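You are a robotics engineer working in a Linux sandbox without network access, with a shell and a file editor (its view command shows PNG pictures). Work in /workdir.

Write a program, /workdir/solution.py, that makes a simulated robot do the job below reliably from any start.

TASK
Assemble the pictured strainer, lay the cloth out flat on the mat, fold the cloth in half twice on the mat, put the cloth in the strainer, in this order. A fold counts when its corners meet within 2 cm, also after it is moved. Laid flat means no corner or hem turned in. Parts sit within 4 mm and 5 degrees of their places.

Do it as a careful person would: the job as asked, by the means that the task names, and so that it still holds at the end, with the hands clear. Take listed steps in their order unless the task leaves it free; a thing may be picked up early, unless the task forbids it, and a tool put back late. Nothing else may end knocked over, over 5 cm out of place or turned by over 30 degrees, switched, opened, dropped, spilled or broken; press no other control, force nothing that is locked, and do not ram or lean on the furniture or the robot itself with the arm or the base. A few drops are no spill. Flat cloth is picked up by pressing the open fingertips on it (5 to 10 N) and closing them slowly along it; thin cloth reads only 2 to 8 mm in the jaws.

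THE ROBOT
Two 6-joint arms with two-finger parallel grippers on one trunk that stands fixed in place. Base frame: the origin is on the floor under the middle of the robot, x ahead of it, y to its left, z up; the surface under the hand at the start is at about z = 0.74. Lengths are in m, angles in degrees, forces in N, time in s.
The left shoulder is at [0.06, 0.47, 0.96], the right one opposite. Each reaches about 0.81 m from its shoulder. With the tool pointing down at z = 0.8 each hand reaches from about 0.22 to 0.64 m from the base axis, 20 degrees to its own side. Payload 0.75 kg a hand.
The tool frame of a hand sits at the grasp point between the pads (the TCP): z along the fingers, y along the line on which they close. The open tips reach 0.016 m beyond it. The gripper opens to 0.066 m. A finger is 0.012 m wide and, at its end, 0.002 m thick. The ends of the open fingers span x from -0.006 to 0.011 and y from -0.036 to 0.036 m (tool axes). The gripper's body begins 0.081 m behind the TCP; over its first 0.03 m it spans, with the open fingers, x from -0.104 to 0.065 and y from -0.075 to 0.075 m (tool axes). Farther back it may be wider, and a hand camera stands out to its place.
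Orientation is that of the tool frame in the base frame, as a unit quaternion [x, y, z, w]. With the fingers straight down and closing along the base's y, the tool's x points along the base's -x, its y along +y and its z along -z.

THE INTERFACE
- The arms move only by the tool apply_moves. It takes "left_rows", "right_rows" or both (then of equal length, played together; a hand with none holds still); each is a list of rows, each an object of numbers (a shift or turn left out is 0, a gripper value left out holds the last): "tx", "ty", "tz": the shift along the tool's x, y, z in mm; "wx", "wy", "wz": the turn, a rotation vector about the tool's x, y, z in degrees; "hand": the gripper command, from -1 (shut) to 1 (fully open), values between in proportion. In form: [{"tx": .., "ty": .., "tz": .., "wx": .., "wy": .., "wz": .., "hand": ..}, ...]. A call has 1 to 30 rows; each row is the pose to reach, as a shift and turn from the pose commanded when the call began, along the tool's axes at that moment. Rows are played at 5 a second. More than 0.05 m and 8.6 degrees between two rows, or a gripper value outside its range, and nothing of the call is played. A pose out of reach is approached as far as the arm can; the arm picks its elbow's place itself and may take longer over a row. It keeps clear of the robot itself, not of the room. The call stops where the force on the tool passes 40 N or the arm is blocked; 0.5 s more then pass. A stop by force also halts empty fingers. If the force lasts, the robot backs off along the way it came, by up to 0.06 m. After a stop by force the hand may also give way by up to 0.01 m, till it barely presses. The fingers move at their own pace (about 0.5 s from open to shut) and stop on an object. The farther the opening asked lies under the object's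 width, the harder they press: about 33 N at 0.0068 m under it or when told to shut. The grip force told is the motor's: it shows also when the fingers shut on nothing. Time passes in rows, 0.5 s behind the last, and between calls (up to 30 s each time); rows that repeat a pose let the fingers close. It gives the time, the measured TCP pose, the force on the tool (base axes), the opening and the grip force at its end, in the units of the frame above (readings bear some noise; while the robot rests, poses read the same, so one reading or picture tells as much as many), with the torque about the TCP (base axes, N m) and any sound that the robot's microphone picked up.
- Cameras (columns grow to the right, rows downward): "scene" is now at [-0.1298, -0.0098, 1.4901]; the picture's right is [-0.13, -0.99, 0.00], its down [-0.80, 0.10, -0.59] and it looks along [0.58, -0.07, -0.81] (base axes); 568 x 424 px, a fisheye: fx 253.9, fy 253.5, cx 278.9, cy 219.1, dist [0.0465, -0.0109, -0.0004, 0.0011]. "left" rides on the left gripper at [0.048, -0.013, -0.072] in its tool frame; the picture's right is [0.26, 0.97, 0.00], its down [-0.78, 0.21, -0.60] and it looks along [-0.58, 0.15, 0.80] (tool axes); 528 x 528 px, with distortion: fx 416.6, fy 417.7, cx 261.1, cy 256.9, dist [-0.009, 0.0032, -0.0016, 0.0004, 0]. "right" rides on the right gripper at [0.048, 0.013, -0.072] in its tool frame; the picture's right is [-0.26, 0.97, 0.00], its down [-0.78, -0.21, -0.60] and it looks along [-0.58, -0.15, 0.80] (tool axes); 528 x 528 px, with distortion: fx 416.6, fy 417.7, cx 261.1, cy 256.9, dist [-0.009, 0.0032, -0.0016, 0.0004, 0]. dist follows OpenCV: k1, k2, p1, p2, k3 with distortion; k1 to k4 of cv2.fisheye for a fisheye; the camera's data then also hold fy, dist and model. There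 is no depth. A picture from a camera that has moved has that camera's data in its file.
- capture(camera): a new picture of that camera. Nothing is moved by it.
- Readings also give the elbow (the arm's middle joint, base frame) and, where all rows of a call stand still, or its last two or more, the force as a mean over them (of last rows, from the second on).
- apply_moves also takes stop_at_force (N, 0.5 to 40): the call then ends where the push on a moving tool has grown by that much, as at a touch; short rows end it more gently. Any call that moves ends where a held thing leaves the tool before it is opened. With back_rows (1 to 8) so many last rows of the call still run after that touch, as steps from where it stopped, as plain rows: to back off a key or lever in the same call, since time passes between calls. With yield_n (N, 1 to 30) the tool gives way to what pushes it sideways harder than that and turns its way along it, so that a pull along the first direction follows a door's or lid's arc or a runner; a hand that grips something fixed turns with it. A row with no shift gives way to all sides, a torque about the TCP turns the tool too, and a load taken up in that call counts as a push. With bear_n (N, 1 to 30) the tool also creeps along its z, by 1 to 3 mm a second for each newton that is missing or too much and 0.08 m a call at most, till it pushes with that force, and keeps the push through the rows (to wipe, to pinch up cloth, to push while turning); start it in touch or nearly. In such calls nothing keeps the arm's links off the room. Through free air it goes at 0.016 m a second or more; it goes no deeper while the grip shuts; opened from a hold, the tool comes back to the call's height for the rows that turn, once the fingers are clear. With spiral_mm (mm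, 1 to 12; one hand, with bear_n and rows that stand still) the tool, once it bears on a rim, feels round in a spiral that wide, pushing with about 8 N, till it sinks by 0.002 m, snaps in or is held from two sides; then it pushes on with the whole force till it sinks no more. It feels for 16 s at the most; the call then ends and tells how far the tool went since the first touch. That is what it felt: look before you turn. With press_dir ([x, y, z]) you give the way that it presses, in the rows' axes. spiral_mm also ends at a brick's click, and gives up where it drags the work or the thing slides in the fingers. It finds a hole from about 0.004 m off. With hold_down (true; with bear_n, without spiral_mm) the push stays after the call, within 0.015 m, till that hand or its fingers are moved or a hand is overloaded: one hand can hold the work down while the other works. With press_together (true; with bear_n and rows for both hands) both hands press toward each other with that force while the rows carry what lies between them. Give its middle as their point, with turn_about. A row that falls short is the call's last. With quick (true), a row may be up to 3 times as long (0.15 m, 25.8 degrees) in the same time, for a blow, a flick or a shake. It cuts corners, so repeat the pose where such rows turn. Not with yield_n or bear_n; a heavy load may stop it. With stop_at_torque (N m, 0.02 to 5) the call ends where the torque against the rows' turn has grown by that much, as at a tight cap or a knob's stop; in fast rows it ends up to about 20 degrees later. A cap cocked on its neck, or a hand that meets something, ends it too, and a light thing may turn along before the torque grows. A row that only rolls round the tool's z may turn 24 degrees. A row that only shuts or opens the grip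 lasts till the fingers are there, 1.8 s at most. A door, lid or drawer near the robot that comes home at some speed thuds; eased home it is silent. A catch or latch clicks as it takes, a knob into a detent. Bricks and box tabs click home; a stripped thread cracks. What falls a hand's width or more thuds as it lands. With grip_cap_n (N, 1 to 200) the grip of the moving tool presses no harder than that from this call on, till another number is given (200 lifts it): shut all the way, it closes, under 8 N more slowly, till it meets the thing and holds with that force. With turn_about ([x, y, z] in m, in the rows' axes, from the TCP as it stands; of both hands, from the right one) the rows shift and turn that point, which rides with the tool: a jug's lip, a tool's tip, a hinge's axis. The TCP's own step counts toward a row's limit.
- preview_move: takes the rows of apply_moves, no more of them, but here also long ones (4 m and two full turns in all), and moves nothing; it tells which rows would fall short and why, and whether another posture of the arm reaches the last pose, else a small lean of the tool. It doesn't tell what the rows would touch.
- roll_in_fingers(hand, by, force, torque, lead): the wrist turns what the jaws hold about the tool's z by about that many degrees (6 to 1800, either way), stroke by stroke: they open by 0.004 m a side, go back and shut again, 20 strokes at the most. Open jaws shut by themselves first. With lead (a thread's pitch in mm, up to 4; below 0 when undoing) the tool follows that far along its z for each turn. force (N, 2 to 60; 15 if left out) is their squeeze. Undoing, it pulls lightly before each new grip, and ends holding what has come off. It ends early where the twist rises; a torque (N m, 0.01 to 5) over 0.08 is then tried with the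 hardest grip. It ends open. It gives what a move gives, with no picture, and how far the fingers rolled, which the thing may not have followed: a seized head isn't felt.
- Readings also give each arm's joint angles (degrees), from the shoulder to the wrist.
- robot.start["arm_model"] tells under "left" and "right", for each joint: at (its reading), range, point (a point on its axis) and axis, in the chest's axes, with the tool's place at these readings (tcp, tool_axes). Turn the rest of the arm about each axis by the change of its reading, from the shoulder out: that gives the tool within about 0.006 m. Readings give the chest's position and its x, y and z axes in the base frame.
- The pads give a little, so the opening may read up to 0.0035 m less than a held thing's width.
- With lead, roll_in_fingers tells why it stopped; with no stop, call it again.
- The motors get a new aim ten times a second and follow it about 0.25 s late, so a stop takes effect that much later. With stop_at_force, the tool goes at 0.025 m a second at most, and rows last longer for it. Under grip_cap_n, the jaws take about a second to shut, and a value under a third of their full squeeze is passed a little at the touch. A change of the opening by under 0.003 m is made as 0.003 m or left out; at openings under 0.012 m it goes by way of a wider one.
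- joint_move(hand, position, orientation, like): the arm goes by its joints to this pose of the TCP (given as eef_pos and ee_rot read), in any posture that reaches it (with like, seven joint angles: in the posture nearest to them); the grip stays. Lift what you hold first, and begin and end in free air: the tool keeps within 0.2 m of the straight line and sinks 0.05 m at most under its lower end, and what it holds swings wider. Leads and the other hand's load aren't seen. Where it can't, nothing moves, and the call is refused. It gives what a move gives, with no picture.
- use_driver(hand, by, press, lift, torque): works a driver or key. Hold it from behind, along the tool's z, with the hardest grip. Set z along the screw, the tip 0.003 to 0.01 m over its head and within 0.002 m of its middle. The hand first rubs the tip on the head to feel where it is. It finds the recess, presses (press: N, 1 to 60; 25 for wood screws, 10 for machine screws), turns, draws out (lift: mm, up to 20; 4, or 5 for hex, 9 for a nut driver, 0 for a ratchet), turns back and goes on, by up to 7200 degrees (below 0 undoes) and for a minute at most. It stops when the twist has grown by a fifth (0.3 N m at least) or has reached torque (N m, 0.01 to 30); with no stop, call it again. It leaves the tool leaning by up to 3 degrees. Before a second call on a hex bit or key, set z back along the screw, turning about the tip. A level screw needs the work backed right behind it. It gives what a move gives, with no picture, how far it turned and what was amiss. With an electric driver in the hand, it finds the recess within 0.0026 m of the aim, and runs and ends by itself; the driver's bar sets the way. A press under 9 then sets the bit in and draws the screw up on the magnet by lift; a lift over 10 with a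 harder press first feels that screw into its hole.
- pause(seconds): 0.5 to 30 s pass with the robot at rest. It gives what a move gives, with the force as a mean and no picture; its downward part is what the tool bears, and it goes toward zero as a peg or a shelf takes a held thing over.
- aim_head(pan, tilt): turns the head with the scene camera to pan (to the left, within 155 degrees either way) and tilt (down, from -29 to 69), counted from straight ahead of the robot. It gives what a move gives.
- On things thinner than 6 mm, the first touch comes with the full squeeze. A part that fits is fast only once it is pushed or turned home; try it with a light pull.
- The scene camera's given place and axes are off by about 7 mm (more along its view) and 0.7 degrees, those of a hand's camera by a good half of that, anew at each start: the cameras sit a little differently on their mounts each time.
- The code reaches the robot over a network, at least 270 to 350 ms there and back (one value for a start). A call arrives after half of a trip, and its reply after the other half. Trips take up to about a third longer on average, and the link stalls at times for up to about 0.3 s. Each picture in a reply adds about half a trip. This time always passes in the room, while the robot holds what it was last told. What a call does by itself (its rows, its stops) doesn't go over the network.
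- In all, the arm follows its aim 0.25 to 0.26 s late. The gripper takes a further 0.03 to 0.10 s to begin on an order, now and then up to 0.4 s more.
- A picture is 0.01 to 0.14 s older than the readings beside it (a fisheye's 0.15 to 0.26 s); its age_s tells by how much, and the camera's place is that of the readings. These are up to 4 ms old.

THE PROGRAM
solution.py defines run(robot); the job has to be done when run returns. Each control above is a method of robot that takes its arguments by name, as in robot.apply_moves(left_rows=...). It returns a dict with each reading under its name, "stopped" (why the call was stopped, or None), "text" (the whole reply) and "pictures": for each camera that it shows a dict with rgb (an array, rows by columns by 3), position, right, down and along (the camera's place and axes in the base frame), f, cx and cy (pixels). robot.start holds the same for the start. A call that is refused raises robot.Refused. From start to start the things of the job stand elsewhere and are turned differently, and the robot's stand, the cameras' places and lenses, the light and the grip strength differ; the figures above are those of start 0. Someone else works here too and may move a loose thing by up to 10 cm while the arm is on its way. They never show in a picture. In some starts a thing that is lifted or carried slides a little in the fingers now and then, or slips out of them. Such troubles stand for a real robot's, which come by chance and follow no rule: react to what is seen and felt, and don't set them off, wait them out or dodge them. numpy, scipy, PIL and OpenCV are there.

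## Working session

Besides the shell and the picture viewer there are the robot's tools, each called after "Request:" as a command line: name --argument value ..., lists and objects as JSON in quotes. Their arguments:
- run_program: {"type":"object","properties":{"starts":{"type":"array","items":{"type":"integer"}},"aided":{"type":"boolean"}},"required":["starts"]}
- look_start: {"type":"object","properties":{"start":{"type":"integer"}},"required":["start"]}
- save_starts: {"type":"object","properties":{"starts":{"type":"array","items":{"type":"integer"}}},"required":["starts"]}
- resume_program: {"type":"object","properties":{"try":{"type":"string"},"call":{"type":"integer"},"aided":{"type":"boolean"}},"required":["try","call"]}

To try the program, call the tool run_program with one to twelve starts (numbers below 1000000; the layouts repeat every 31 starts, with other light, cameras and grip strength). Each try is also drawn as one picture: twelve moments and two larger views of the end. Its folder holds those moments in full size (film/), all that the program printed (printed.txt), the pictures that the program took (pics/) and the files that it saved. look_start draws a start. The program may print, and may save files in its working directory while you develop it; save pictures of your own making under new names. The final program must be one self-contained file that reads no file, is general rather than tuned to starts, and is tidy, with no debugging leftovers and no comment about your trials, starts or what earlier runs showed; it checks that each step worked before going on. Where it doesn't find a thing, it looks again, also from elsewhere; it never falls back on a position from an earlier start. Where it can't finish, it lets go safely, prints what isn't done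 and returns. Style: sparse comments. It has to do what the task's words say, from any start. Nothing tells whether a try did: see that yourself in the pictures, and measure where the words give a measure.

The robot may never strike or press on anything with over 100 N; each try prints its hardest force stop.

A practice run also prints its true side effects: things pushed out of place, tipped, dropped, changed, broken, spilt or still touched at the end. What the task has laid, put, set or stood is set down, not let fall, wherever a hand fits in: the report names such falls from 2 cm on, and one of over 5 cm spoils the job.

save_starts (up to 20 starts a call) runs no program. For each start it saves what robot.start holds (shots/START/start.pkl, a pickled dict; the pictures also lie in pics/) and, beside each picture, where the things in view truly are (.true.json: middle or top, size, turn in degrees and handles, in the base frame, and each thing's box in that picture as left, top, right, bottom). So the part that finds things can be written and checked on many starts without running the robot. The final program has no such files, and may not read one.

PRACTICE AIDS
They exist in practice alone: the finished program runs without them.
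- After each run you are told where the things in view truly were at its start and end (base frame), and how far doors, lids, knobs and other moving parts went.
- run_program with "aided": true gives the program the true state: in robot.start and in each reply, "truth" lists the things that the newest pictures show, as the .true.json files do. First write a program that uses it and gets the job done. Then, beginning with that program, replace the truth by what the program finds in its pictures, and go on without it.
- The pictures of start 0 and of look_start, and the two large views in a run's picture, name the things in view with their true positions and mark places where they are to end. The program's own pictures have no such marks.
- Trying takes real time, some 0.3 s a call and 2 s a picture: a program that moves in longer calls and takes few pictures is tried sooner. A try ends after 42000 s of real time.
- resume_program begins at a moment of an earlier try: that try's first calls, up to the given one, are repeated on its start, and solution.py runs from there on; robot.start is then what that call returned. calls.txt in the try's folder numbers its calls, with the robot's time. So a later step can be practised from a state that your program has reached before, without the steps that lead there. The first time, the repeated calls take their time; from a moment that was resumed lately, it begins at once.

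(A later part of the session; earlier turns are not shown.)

View /workdir/v/scenes0.png

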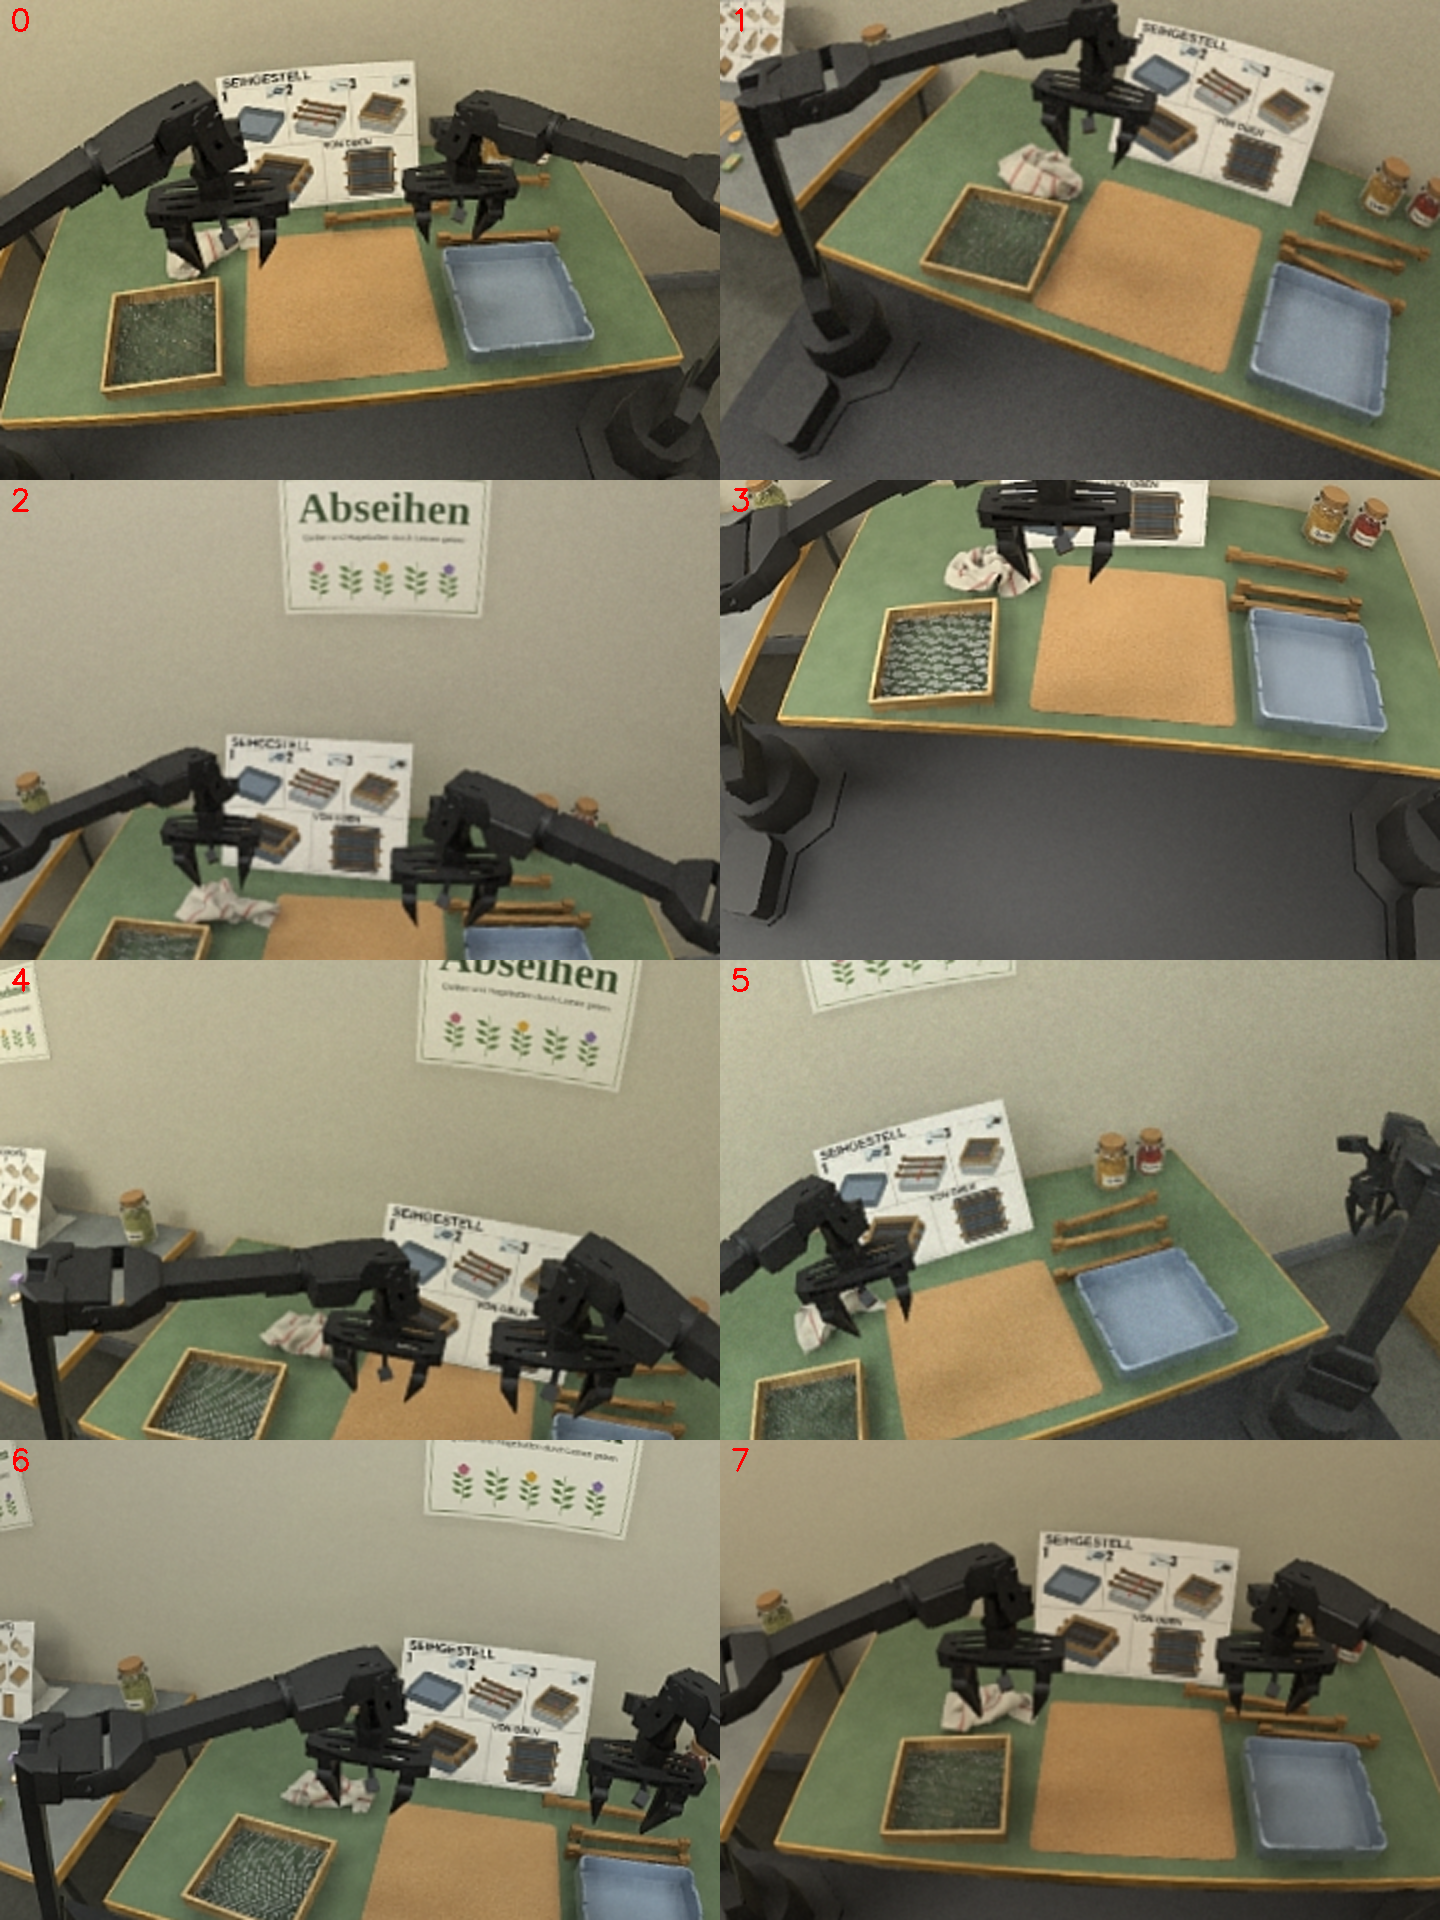

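```bash
cd /workdir; cat > solution.py <<'E'
import numpy as np, cv2, pickle
from scipy.spatial.transform import Rotation as Rot

def down(yaw=0, pitch=0, roll=0):
    R0 = np.diag([-1., 1, -1])
    return Rot.from_euler('ZYX', [yaw, pitch, roll], degrees=True).as_matrix() @ R0

CAM = {'left': (np.array([0.048,-0.013,-0.072]), np.array([[0.26,0.97,0],[-0.78,0.21,-0.60],[-0.58,0.15,0.80]]).T),
       'right': (np.array([0.048,0.013,-0.072]), np.array([[-0.26,0.97,0],[-0.78,-0.21,-0.60],[-0.58,-0.15,0.80]]).T)}

def jm(robot, hand, p, R):
    try:
        r = robot.joint_move(hand=hand, position=list(map(float,p)), orientation=list(map(float,Rot.from_matrix(R).as_quat())))
        print('JM', hand, np.round(p,3), r['text'])
        return r
    except robot.Refused as e:
        print('refused', hand, p, e)

def run(robot):
    print(robot.start.get('truth'))
    print([m for m in dir(robot) if not m.startswith('_')])
    jm(robot,'left',[0.35,0.45,1.05],down())
    jm(robot,'right',[0.50,-0.05,0.98],down(0,-20))
    r=robot.capture(camera='right'); print(r.keys(), r['text'])
    jm(robot,'right',[0.58,-0.12,0.98],down(0,-20))
    robot.capture(camera='right')
    jm(robot,'right',[0.58,0.02,0.98],down(0,-20))
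    robot.capture(camera='right')
    jm(robot,'right',[0.38,-0.375,1.0],down(0,30))
    robot.capture(camera='right')
    jm(robot,'right',[0.38,-0.27,0.88],down(0,0))
    robot.capture(camera='right')
    jm(robot,'right',[0.52,-0.30,0.86],down(0,0))
    robot.capture(camera='right')
    jm(robot,'right',[0.58,-0.38,0.86],down(90,0))
    robot.capture(camera='right')
    jm(robot,'left',[0.36,0.27,1.0],down(0,30))
    robot.capture(camera='left')
    jm(robot,'left',[0.55,0.2,0.92],down(0,15))
    robot.capture(camera='left')
    r=robot.apply_moves(left_rows=[{'tz':-20}]); print(r.keys(), r['pictures'].keys(), r['text'])
    r=robot.aim_head(pan=0,tilt=50); print(r['pictures'].keys(), r['text'])
    r=robot.preview_move(left_rows=[{'tz':-20},{'tx':-700}]); print(r)
E
```

```text
(no output)
```

Request:
run_program --starts '[0]' --aided true

```text
start 0: the program ran to its end; ended at 24 s after 22 calls; force stops 0; side effects: none; picture: runs/002_start0/film.png
truly, at the start (base frame, m): bearer rail middle [0.568, -0.399, 0.757], turned -91.0 degrees; bearer rail middle [0.756, -0.447, 0.757], turned -93.0 degrees; bearer rail middle [0.659, -0.173, 0.757], turned -86.0 degrees; strainer middle [0.387, 0.274, 0.758], turned -86.0 degrees; cloth middle [0.605, 0.208, 0.757], its own corners [[0.647, 0.301, 0.741], [0.632, 0.202, 0.741], [0.604, 0.084, 0.748], [0.618, 0.283, 0.747]], 27% lying open; mat top [0.453, -0.05, 0.744], turned 90.0 degrees; strain sieve top [0.387, 0.274, 0.751], turned -86.0 degrees; stoneware dish middle [0.398, -0.375, 0.765], turned -90.0 degrees
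truly, at the end (base frame, m): bearer rail middle [0.568, -0.399, 0.757], turned -91.0 degrees; bearer rail middle [0.756, -0.447, 0.757], turned -93.0 degrees; bearer rail middle [0.659, -0.173, 0.757], turned -86.0 degrees; strainer middle [0.387, 0.274, 0.758], turned -86.0 degrees; cloth middle [0.605, 0.208, 0.757], its own corners [[0.647, 0.301, 0.741], [0.632, 0.202, 0.741], [0.604, 0.084, 0.748], [0.618, 0.283, 0.747]], 27% lying open; mat top [0.453, -0.05, 0.744], turned 90.0 degrees; strain sieve top [0.387, 0.274, 0.751], turned -86.0 degrees; stoneware dish middle [0.398, -0.375, 0.765], turned -90.0 degrees; dried quince jar middle [0.834, -0.472, 0.805], turned -99.0 degrees; rosehip jar middle [0.858, -0.592, 0.796], turned -106.0 degrees; leaflet middle [0.813, -0.045, 0.873], turned -88.0 degrees
.6, 27.3]
left_elbow: [0.203, 0.4, 1.2211]
right_eef_pos: [0.5747, -0.3788, 0.8506]
right_ee_rot: [-0.707, 0.707, 0.006, -0.009]
right_ft_force: [-2.7, -0.6, 0.9]
right_moment: [-0.05, 0.03, -0.01]
right_width: 0.066
right_grasp_force: 0.1
right_joint angles: [10.1, 41.3, 0.0, 67.4, -0.1, 72.6, -80.0]
right_elbow: [0.299, -0.4281, 1.1461]
chest position: [0.0001, -0.0001, 0.9601]
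chest axes: [[1.0, 0.0, 0.0], [0.0, 1.0, 0.0], [0.0, 0.0, 1.0]]
head pan, tilt: [-0.1, 50.1]
{'stopped': None, 'text': 'left hand would fall short: row 2 (row 2: joint 5 at its end (1 is at the shoulder); short by 0.561 m and 0.0 degrees; no clear posture reaches the last pose from here)', 'left hand would fall short': 'row 2 (row 2: joint 5 at its end (1 is at the shoulder); short by 0.561 m and 0.0 degrees; no clear posture reaches the last pose from here)', 'truth': [{'name': 'bearer rail', 'centre': [0.568, -0.399, 0.757], 'size': [0.272, 0.016, 0.034], 'yaw': -91.0, 'tilt': 0, 'foot_top_z': [0.74, 0.774]}, {'name': 'bearer rail', 'centre': [0.756, -0.447, 0.757], 'size': [0.272, 0.016, 0.034], 'yaw': -93.0, 'tilt': 0, 'foot_top_z': [0.74, 0.774]}, {'name': 'bearer rail', 'centre': [0.659, -0.173, 0.757], 'size': [0.272, 0.016, 0.034], 'yaw': -86.0, 'tilt': 0, 'foot_top_z': [0.74, 0.774]}, {'name': 'strainer', 'centre': [0.387, 0.274, 0.758], 'size': [0.216, 0.216, 0.036], 'yaw': -86.0, 'tilt': 0, 'foot_top_z': [0.74, 0.776]}, {'name': 'cloth', 'centre': [0.605, 0.208, 0.757], 'corners': [[0.541, 0.286, 0.743], [0.604, 0.084, 0.748], [0.667, 0.108, 0.748], [0.647, 0.301, 0.741]], 'top_z': 0.786, 'own_corners': [[0.647, 0.301, 0.741], [0.632, 0.202, 0.741], [0.604, 0.084, 0.748], [0.618, 0.283, 0.747]], 'lies_open': 0.27}, {'name': 'mat', 'top': [0.453, -0.05, 0.744], 'size': [0.35, 0.35], 'yaw': 90.0}, {'name': 'strain sieve', 'top': [0.387, 0.274, 0.751], 'size': [0.202, 0.202], 'yaw': -86.0}, {'name': 'stoneware dish', 'centre': [0.398, -0.375, 0.765], 'size': [0.24, 0.24, 0.05], 'yaw': -90.0, 'tilt': 0, 'foot_top_z': [0.74, 0.79]}, {'name': 'dried quince jar', 'centre': [0.834, -0.472, 0.805], 'size': [0.084, 0.084, 0.131], 'yaw': -99.0, 'tilt': 0, 'foot_top_z': [0.74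, 0.871]}, {'name': 'rosehip jar', 'centre': [0.858, -0.592, 0.796], 'size': [0.076, 0.076, 0.113], 'yaw': -106.0, 'tilt': 0, 'foot_top_z': [0.74, 0.853]}, {'name': 'leaflet', 'centre': [0.813, -0.045, 0.873], 'size': [0.42, 0.193, 0.265], 'yaw': -88.0, 'tilt': 0, 'foot_top_z': [0.74, 1.005]}], 'pictures': {}}
```

```bash
cd /workdir; ls -R runs/002_start0 | head -80; cat runs/002_start0/calls.txt; grep -E "JM|refused|eef_pos|ee_rot|dict_keys" runs/002_start0/printed.txt | cut -c1-400; sed -n 2p runs/002_start0/printed.txt
```

```text
runs/002_start0:
calls.txt
film
film.png
pics
printed.txt
solution.py

runs/002_start0/film:
00_0s.png
01_0s.png
02_6s.png
03_6s.png
04_12s.png
05_12s.png
06_18s.png
07_18s.png
08_23s.png
09_23s.png
10_24s.png
11_24s.png

runs/002_start0/pics:
000_left.json
000_left.png
000_right.json
000_right.png
000_scene.json
000_scene.png
003_right.json
003_right.png
006_right.json
006_right.png
008_right.json
008_right.png
010_right.json
010_right.png
013_right.json
013_right.png
015_right.json
015_right.png
017_right.json
017_right.png
020_left.json
020_left.png
022_left.json
022_left.png
1 2.0 s joint_move
2 4.2 s joint_move
3 4.6 s capture
4 6.1 s joint_move
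5 6.4 s capture
6 7.3 s capture
7 9.9 s joint_move
8 10.2 s capture
9 12.4 s joint_move
10 12.7 s capture
11 14.5 s joint_move
12 14.8 s capture
13 17.3 s joint_move
14 17.6 s capture
15 19.5 s joint_move
16 19.8 s capture
17 20.7 s capture
18 21.9 s apply_moves
19 23.3 s aim_head
20 23.7 s preview_move
JM left [0.35 0.45 1.05] time_s: 2.0
left_eef_pos: [0.3506, 0.448, 1.0443]
left_ee_rot: [-0.002, 1.0, 0.002, -0.011]
right_eef_pos: [0.3593, -0.2122, 0.9944]
right_ee_rot: [-0.002, 1.0, -0.007, -0.008]
JM right [ 0.5  -0.05  0.98] time_s: 4.2
left_eef_pos: [0.3508, 0.4488, 1.044]
left_ee_rot: [-0.001, 1.0, 0.002, -0.011]
right_eef_pos: [0.4993, -0.0524, 0.9677]
right_ee_rot: [-0.001, 0.987, -0.009, 0.162]
dict_keys(['stopped', 'text', 'taken', 'truth', 'pictures']) taken
JM right [ 0.58 -0.12  0.98] time_s: 6.1
left_eef_pos: [0.3507, 0.4489, 1.0439]
left_ee_rot: [-0.002, 1.0, 0.002, -0.011]
right_eef_pos: [0.581, -0.1268, 0.9697]
right_ee_rot: [0.007, 0.986, -0.006, 0.166]
refused right [0.58, 0.02, 0.98] it found no way there; nothing moved
JM right [ 0.38  -0.375  1.   ] time_s: 9.9
left_eef_pos: [0.3505, 0.449, 1.0438]
left_ee_rot: [-0.002, 1.0, 0.002, -0.011]
right_eef_pos: [0.3815, -0.3734, 0.9901]
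right_ee_rot: [0.003, 0.963, -0.005, -0.27]
JM right [ 0.38 -0.27  0.88] time_s: 12.4
left_eef_pos: [0.3503, 0.4491, 1.0437]
left_ee_rot: [-0.002, 1.0, 0.002, -0.011]
right_eef_pos: [0.3781, -0.2726, 0.8704]
right_ee_rot: [-0.001, 1.0, -0.007, -0.013]
JM right [ 0.52 -0.3   0.86] time_s: 14.5
left_eef_pos: [0.35, 0.449, 1.0437]
left_ee_rot: [-0.002, 1.0, 0.002, -0.011]
right_eef_pos: [0.5133, -0.3009, 0.8514]
right_ee_rot: [0.0, 1.0, -0.004, -0.01]
JM right [ 0.58 -0.38  0.86] time_s: 17.3
left_eef_pos: [0.3499, 0.4491, 1.0437]
left_ee_rot: [-0.002, 1.0, 0.002, -0.011]
right_eef_pos: [0.5739, -0.3786, 0.8508]
right_ee_rot: [0.707, -0.707, -0.007, 0.009]
JM left [0.36 0.27 1.  ] time_s: 19.5
left_eef_pos: [0.3583, 0.2725, 0.994]
left_ee_rot: [-0.001, 0.965, 0.005, -0.264]
right_eef_pos: [0.5743, -0.3788, 0.8508]
right_ee_rot: [0.707, -0.707, -0.007, 0.009]
refused left [0.55, 0.2, 0.92] it found no way there; nothing moved
dict_keys(['stopped', 'text', 'time_s', 'left_eef_pos', 'left_ee_rot', 'left_ft_force', 'left_moment', 'left_width', 'left_grasp_force', 'left_joint angles', 'left_elbow', 'right_eef_pos', 'right_ee_rot', 'right_ft_force', 'right_moment', 'right_width', 'right_grasp_force', 'right_joint angles', 'right_elbow', "left joints allow a turn about the tool's z of", 'chest position', 'chest axes', 'head 
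left_eef_pos: [0.3672, 0.271, 1.0104]
left_ee_rot: [0.004, 0.964, 0.005, -0.266]
right_eef_pos: [0.5745, -0.3787, 0.8506]
right_ee_rot: [-0.707, 0.707, 0.006, -0.009]
dict_keys([]) time_s: 23.3
left_eef_pos: [0.3676, 0.271, 1.0107]
left_ee_rot: [0.004, 0.964, 0.005, -0.266]
right_eef_pos: [0.5747, -0.3788, 0.8506]
right_ee_rot: [-0.707, 0.707, 0.006, -0.009]
['Refused', 'start']
```

View /workdir/runs/002_start0/film.png

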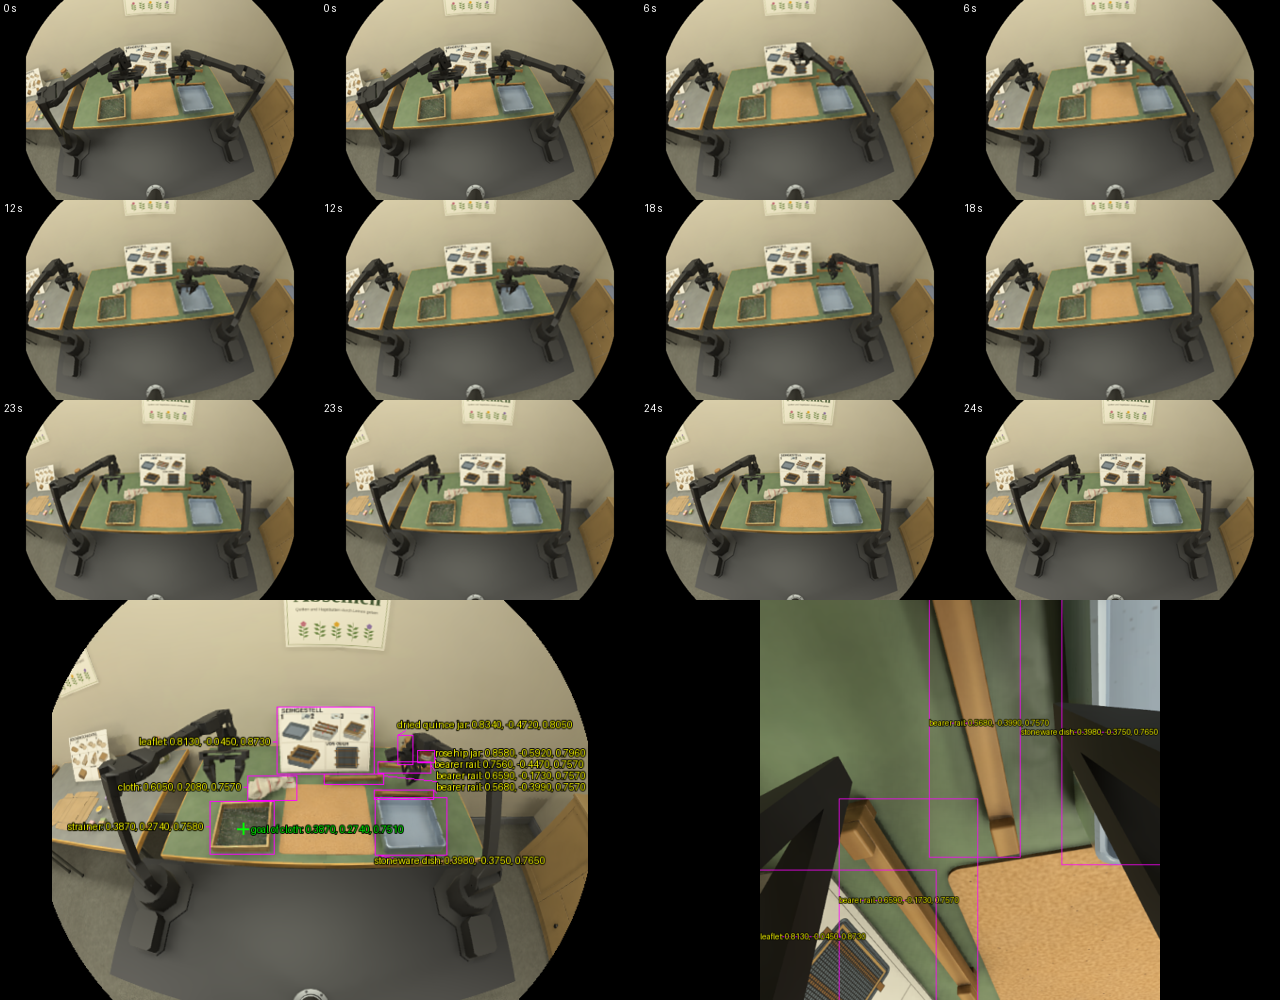

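```bash
cd /workdir; cat > mont.py <<'E'
import sys,cv2,numpy as np,os
def mont(files,out,cols=3,scale=1.0,rot=False):
    ims=[]
    for f in files:
        im=cv2.imread(f) if isinstance(f,str) else f
        if rot: im=cv2.rotate(im,cv2.ROTATE_180)
        if scale!=1: im=cv2.resize(im,None,fx=scale,fy=scale,interpolation=cv2.INTER_CUBIC if scale>1 else cv2.INTER_AREA)
        im=np.ascontiguousarray(im)
        if isinstance(f,str): cv2.putText(im,os.path.basename(f)[:-4],(4,14),0,0.5,(0,0,255),1)
        ims.append(im)
    H=max(i.shape[0] for i in ims);W=max(i.shape[1] for i in ims)
    rows=-(-len(ims)//cols)
    o=np.zeros((rows*H,cols*W,3),np.uint8)
    for k,i in enumerate(ims):
        o[k//cols*H:k//cols*H+i.shape[0],k%cols*W:k%cols*W+i.shape[1]]=i
    cv2.imwrite(out,o)
if __name__=='__main__':
    a=sys.argv[1:]
    rot='-r' in a
    a=[x for x in a if x!='-r']
    mont(a[3:],a[0],int(a[1]),float(a[2]),rot)
E
python3 mont.py v/a.png 2 1.7 -r runs/002_start0/pics/00{3,6}_right.png
python3 mont.py v/b.png 3 1.2 -r runs/002_start0/pics/01{0,3,5,7}_right.png runs/002_start0/pics/020_left.png
```

```text
(no output)
```

View /workdir/v/a.png

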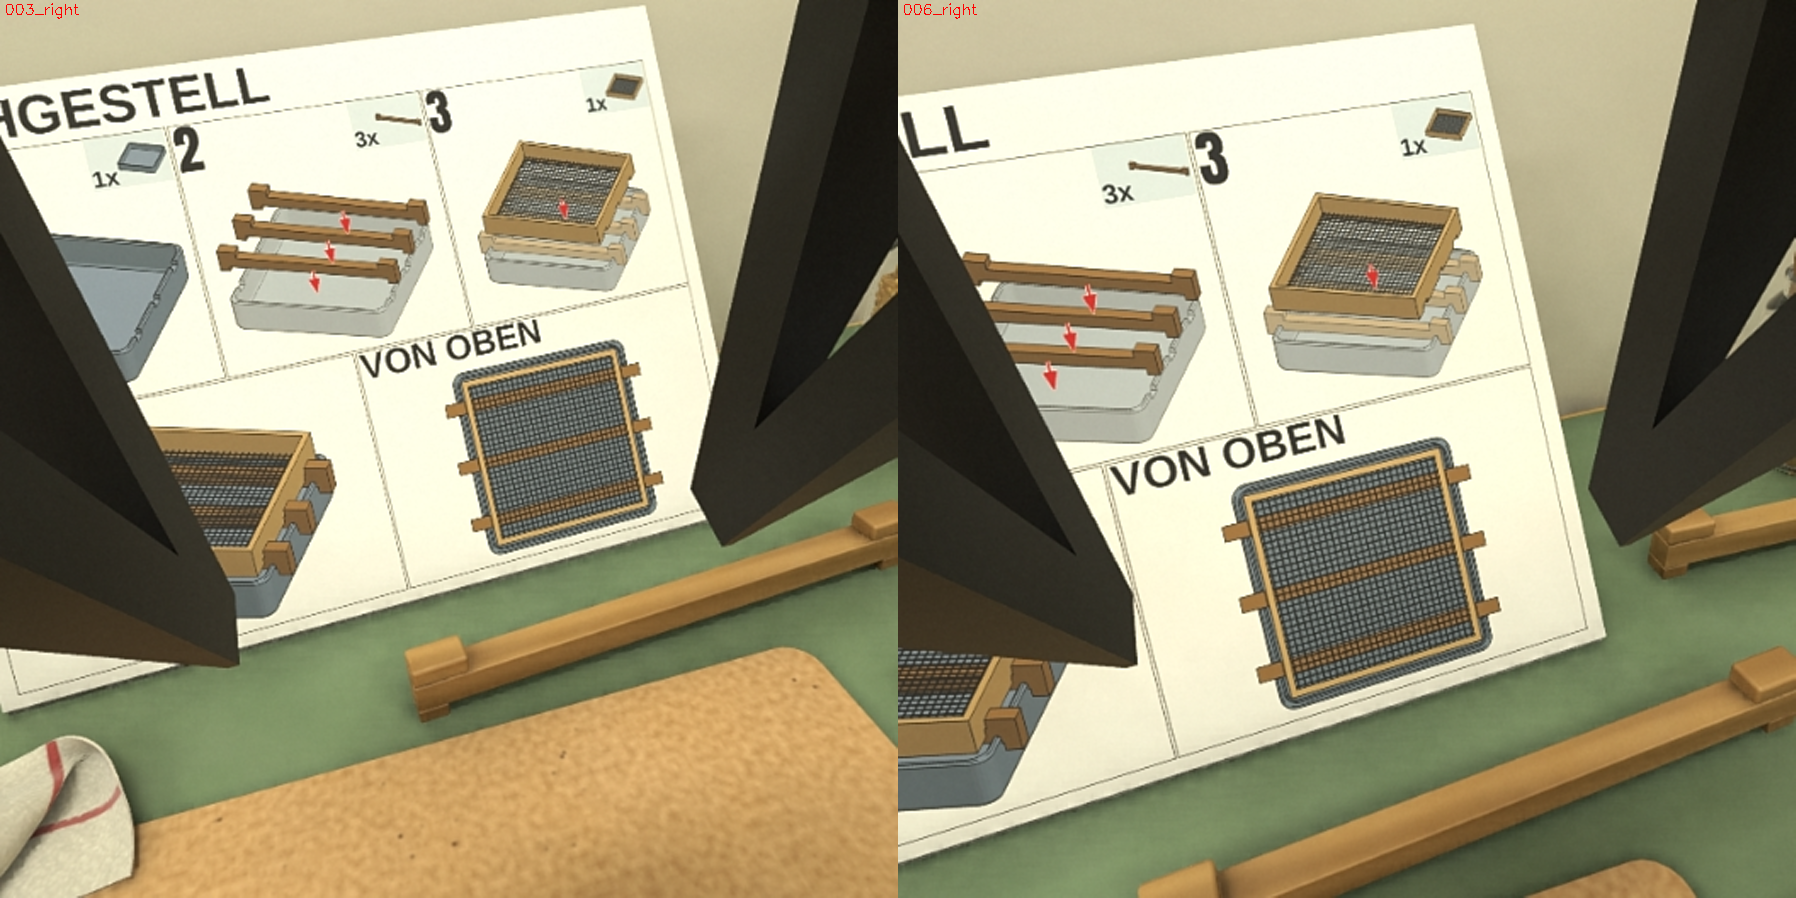

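View /workdir/v/b.png

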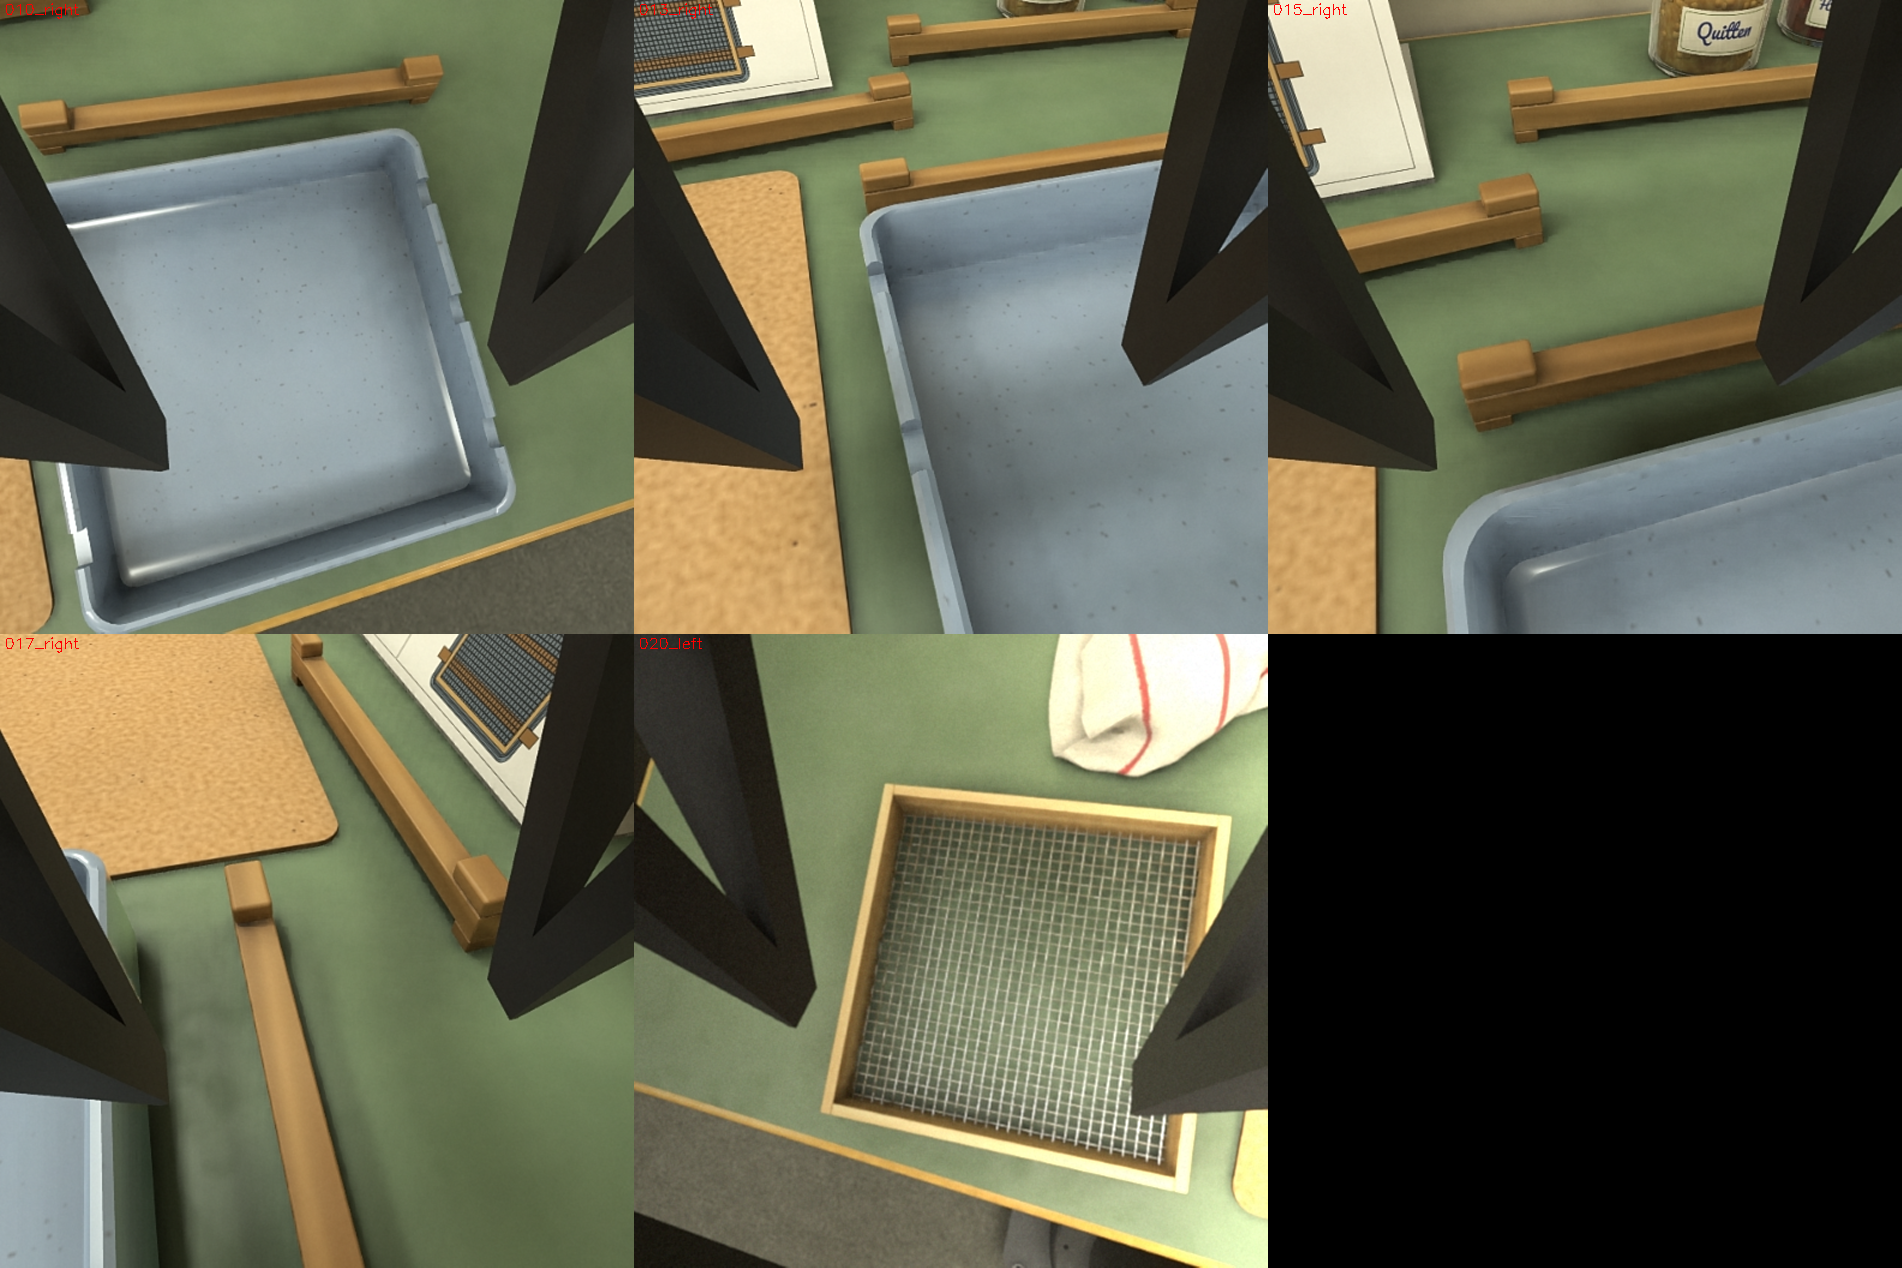

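```bash
cd /workdir; mkdir -p src; cat > src/x_base.py <<'E'
import numpy as np, cv2, pickle, time
from scipy.spatial.transform import Rotation as Rot, Slerp

def down(yaw=0, pitch=0, roll=0):
    return Rot.from_euler('ZYX', [yaw, pitch, roll], degrees=True).as_matrix() @ np.diag([-1., 1, -1])

class Bot:
    def __init__(s, robot):
        s.r = robot; s.last = robot.start; s.log=[]; s.n=0
        s.truth = robot.start.get('truth')
    def upd(s, r, tag=''):
        s.n+=1
        if 'time_s' in r: s.last = r
        if r.get('truth'): s.truth=r['truth']
        s.log.append((tag,{k:(v if k!='pictures' else {c:{a:b for a,b in p.items()} for c,p in v.items()}) for k,v in r.items()}))
        if r.get('stopped'): print('STOP', tag, r['stopped'])
        return r
    def save(s): pickle.dump((s.r.start,s.log),open('log.pkl','wb'))
    def thing(s,name): return [t for t in s.truth if t['name']==name]
    def pose(s, h):
        return np.array(s.last[h+'_eef_pos']), Rot.from_quat(s.last[h+'_ee_rot']).as_matrix()
    def st(s,h):
        l=s.last; return f"{h} t={l['time_s']} p={l[h+'_eef_pos']} F={l[h+'_ft_force']} w={l[h+'_width']} g={l[h+'_grasp_force']} q={l[h+'_joint angles']}"
    def jm(s, h, p, R, **k):
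        try:
            return s.upd(s.r.joint_move(hand=h, position=list(map(float,p)), orientation=list(map(float,Rot.from_matrix(R).as_quat())),**k),'jm')
        except s.r.Refused as e:
            print('refused', h, p, e)
    def rows(s,h,pts,step,grip=None):
        p0,R0=s.pose(h); out=[]; pa,Ra=p0,R0
        for p,R in pts:
            p=pa if p is None else np.array(p,float); R=Ra if R is None else R
            rv=Rot.from_matrix(Ra.T@R).as_rotvec()
            n=max(1,int(np.ceil(max(np.linalg.norm(p-pa)/step,np.degrees(np.linalg.norm(rv))/8))))
            for i in range(1,n+1):
                pi=pa+(p-pa)*i/n; Ri=Ra@Rot.from_rotvec(rv*i/n).as_matrix()
                t=R0.T@(pi-p0)*1000; w=Rot.from_matrix(R0.T@Ri).as_rotvec(degrees=True)
                row=dict(zip(('tx','ty','tz','wx','wy','wz'),map(float,[*t,*w])))
                if grip is not None: row['hand']=grip
                out.append(row)
            pa,Ra=p,R
        return out
    def move(s,h,p=None,R=None,step=0.04,grip=None,**k):
        rows=s.rows(h,[(p,R)],step,grip)
        if len(rows)>30:
            s.upd(s.r.apply_moves(**{h+'_rows':rows[:30]},**k),'mv'); return s.move(h,p,R,step,grip,**k)
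        return s.upd(s.r.apply_moves(**{h+'_rows':rows},**k),'mv')
    def path(s,h,pts,step=0.04,**k):
        return s.upd(s.r.apply_moves(**{h+'_rows':s.rows(h,pts,step)},**k),'path')
    def both(s,L,Rr,step=0.04,**k):
        n=max(len(s.rows('left',[L],step)),len(s.rows('right',[Rr],step)))
        kw={}
        for h,(p,R) in (('left',L),('right',Rr)):
            p0,R0=s.pose(h); p=p0 if p is None else np.array(p); R=R0 if R is None else R
            rv=Rot.from_matrix(R0.T@R).as_rotvec(degrees=True); t=R0.T@(p-p0)*1000
            kw[h+'_rows']=[dict(zip(('tx','ty','tz','wx','wy','wz'),map(float,[*(t*i/n),*(rv*i/n)]))) for i in range(1,n+1)]
        return s.upd(s.r.apply_moves(**kw,**k),'both')
    def grip(s,h,v,**k):
        vs=v if isinstance(v,(list,np.ndarray)) else [v]
        return s.upd(s.r.apply_moves(**{h+'_rows':[{'hand':float(x)} for x in vs]},**k),'grip')
    def cap(s,c,tag=''):
        r=s.upd(s.r.capture(camera=c),'cap '+tag); return r['pictures'][c]
    def head(s,pan,tilt): return s.upd(s.r.aim_head(pan=pan,tilt=tilt),'head')
E
cat src/x_base.py > solution.py; cat >> solution.py <<'E'

def run(robot):
    b=Bot(robot)
    c=np.array(b.thing('cloth')[0]['centre'])
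    b.head(0,45)
    b.jm('right',[0.3,-0.35,1.0],down())
    b.jm('left',[c[0]-0.07,c[1],0.88],down(-25,0))
    b.cap('left')
    b.move('left',[c[0],c[1],0.84],down(-25,-15))
    b.cap('left')
    r=b.move('left',[c[0],c[1],0.745],None,step=0.01,stop_at_force=8); print(r['text'])
    r=b.grip('left',list(np.linspace(1,-1,8))+[-1,-1]); print(r['text'])
    b.cap('left')
    b.move('left',[c[0]-0.05,c[1],0.95]); print(b.st('left'))
    b.move('left',[0.45,0.1,1.15],down(-45,-60)); print(b.st('left'))
    b.cap('scene'); print(b.thing('cloth'))
    b.cap('left')
    b.jm('right',[0.25,-0.15,0.95],down(50,-50))
    b.cap('right')
    b.move('left',[0.55,0.05,0.95],down(-45,-40)); print(b.st('left'))
    b.move('left',[0.35,0.05,0.77],down(-45,-20)); print(b.st('left'))
    b.grip('left',1)
    b.move('left',[0.3,0.3,0.95],down(-45,0)); print(b.st('left'))
    b.cap('right');b.cap('scene'); print(b.thing('cloth'))
    b.save()
E
```

```text
(no output)
```

Request:
run_program --starts '[0]' --aided true

```text
start 0: the program ran to its end; ended at 39 s after 21 calls; force stops 0; side effects: none; picture: runs/003_start0/film.png
truly, at the start (base frame, m): bearer rail middle [0.568, -0.399, 0.757], turned -91.0 degrees; bearer rail middle [0.756, -0.447, 0.757], turned -93.0 degrees; bearer rail middle [0.659, -0.173, 0.757], turned -86.0 degrees; strainer middle [0.387, 0.274, 0.758], turned -86.0 degrees; cloth middle [0.605, 0.208, 0.757], its own corners [[0.647, 0.301, 0.741], [0.632, 0.202, 0.741], [0.604, 0.084, 0.748], [0.618, 0.283, 0.747]], 27% lying open; mat top [0.453, -0.05, 0.744], turned 90.0 degrees; strain sieve top [0.387, 0.274, 0.751], turned -86.0 degrees; stoneware dish middle [0.398, -0.375, 0.765], turned -90.0 degrees
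truly, at the end (base frame, m): bearer rail middle [0.568, -0.399, 0.757], turned -91.0 degrees; bearer rail middle [0.756, -0.447, 0.757], turned -93.0 degrees; bearer rail middle [0.659, -0.173, 0.757], turned -86.0 degrees; strainer middle [0.387, 0.274, 0.758], turned -86.0 degrees; cloth middle [0.37, 0.061, 0.761], its own corners [[0.455, 0.114, 0.745], [0.406, 0.027, 0.745], [0.364, 0.009, 0.745], [0.41, 0.126, 0.756]], 21% lying open; mat top [0.453, -0.05, 0.744], turned 90.0 degrees; strain sieve top [0.387, 0.274, 0.751], turned -86.0 degrees; stoneware dish middle [0.398, -0.375, 0.765], turned -90.0 degrees
nt angles: [26.8, -15.2, 0.0, 118.8, -0.1, 77.2, 26.6]
right_elbow: [0.0411, -0.48, 1.2649]
left joints allow a turn about the tool's z of: [170.0, -170.0]
chest position: [0.0, -0.0001, 0.9601]
chest axes: [[1.0, 0.0, 0.0001], [0.0, 1.0, 0.0], [-0.0001, 0.0, 1.0]]
head pan, tilt: [-0.1, 45.0]
stopped in row 10 (left hand): the force on the tool changed by as much as was asked; the commanded pose now lies on the row's line, as far along as the tool got
time_s: 20.3
left_eef_pos: [0.6109, 0.2027, 0.7625]
left_ee_rot: [0.222, 0.965, -0.03, 0.137]
left_ft_force: [1.4, -1.6, 0.1]
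left_mean force: [2.3, -0.99, 2.11]
left_moment: [0.0, 0.03, -0.03]
left_width: 0.0088
left_grasp_force: 7.1
left_joint angles: [25.9, 56.4, 0.0, 57.6, -0.2, 50.0, 0.0]
left_elbow: [0.3141, 0.346, 1.0761]
right_eef_pos: [0.2982, -0.3497, 0.9944]
right_ee_rot: [-0.002, 1.0, -0.004, -0.006]
right_ft_force: [-0.2, 0.5, 0.1]
right_mean force: [0.95, 0.55, 0.43]
right_moment: [0.01, -0.02, 0.03]
right_width: 0.066
right_grasp_force: 0.1
right_joint angles: [26.8, -15.3, 0.0, 119.0, 0.0, 77.1, 26.6]
right_elbow: [0.0411, -0.48, 1.2649]
left joints allow a turn about the tool's z of: [170.0, -170.0]
chest position: [0.0001, -0.0001, 0.9601]
chest axes: [[1.0, 0.0, 0.0], [0.0, 1.0, 0.0], [0.0, 0.0, 1.0]]
head pan, tilt: [-0.1, 45.0]
left t=22.7 p=[0.5541, 0.2105, 0.9382] F=[1.1, -1.5, -1.0] w=0.0078 g=3.2 q=[28.0, 32.4, 0.0, 67.2, -0.8, 65.6, 2.2]
left t=25.5 p=[0.4486, 0.1017, 1.1546] F=[3.5, -2.8, 0.5] w=0.0057 g=33.3 q=[43.1, 0.5, 0.0, 90.7, 2.0, 28.5, -2.4]
[{'name': 'cloth', 'centre': [0.448, 0.095, 1.124], 'corners': [[0.386, 0.121, 1.1], [0.447, 0.012, 1.164], [0.495, 0.076, 1.155], [0.46, 0.151, 1.088]], 'top_z': 1.193, 'own_corners': [[0.452, 0.099, 0.973], [0.495, 0.076, 1.155], [0.448, 0.023, 1.111], [0.5, 0.099, 1.091]], 'lies_open': 0.11}]
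left t=31.5 p=[0.5472, 0.048, 0.959] F=[-3.5, 3.5, -0.4] w=0.0057 g=33.1 q=[39.8, 35.2, 0.0, 66.4, 5.7, 38.2, -8.8]
left t=33.8 p=[0.3586, 0.0475, 0.7768] F=[0.7, -0.4, 0.3] w=0.0057 g=33.3 q=[56.4, 36.4, 0.0, 96.2, -9.7, 27.0, 19.2]
left t=37.7 p=[0.3002, 0.2975, 0.9453] F=[0.8, -1.8, 0.4] w=0.0658 g=0.0 q=[35.6, -7.2, 0.0, 120.8, 0.1, 66.6, -9.6]
[{'name': 'cloth', 'centre': [0.37, 0.061, 0.761], 'corners': [[0.307, 0.083, 0.759], [0.395, -0.045, 0.756], [0.455, 0.114, 0.745], [0.339, 0.143, 0.751]], 'top_z': 0.797, 'own_corners': [[0.455, 0.114, 0.745], [0.406, 0.027, 0.745], [0.364, 0.009, 0.745], [0.41, 0.126, 0.756]], 'lies_open': 0.21}]
```

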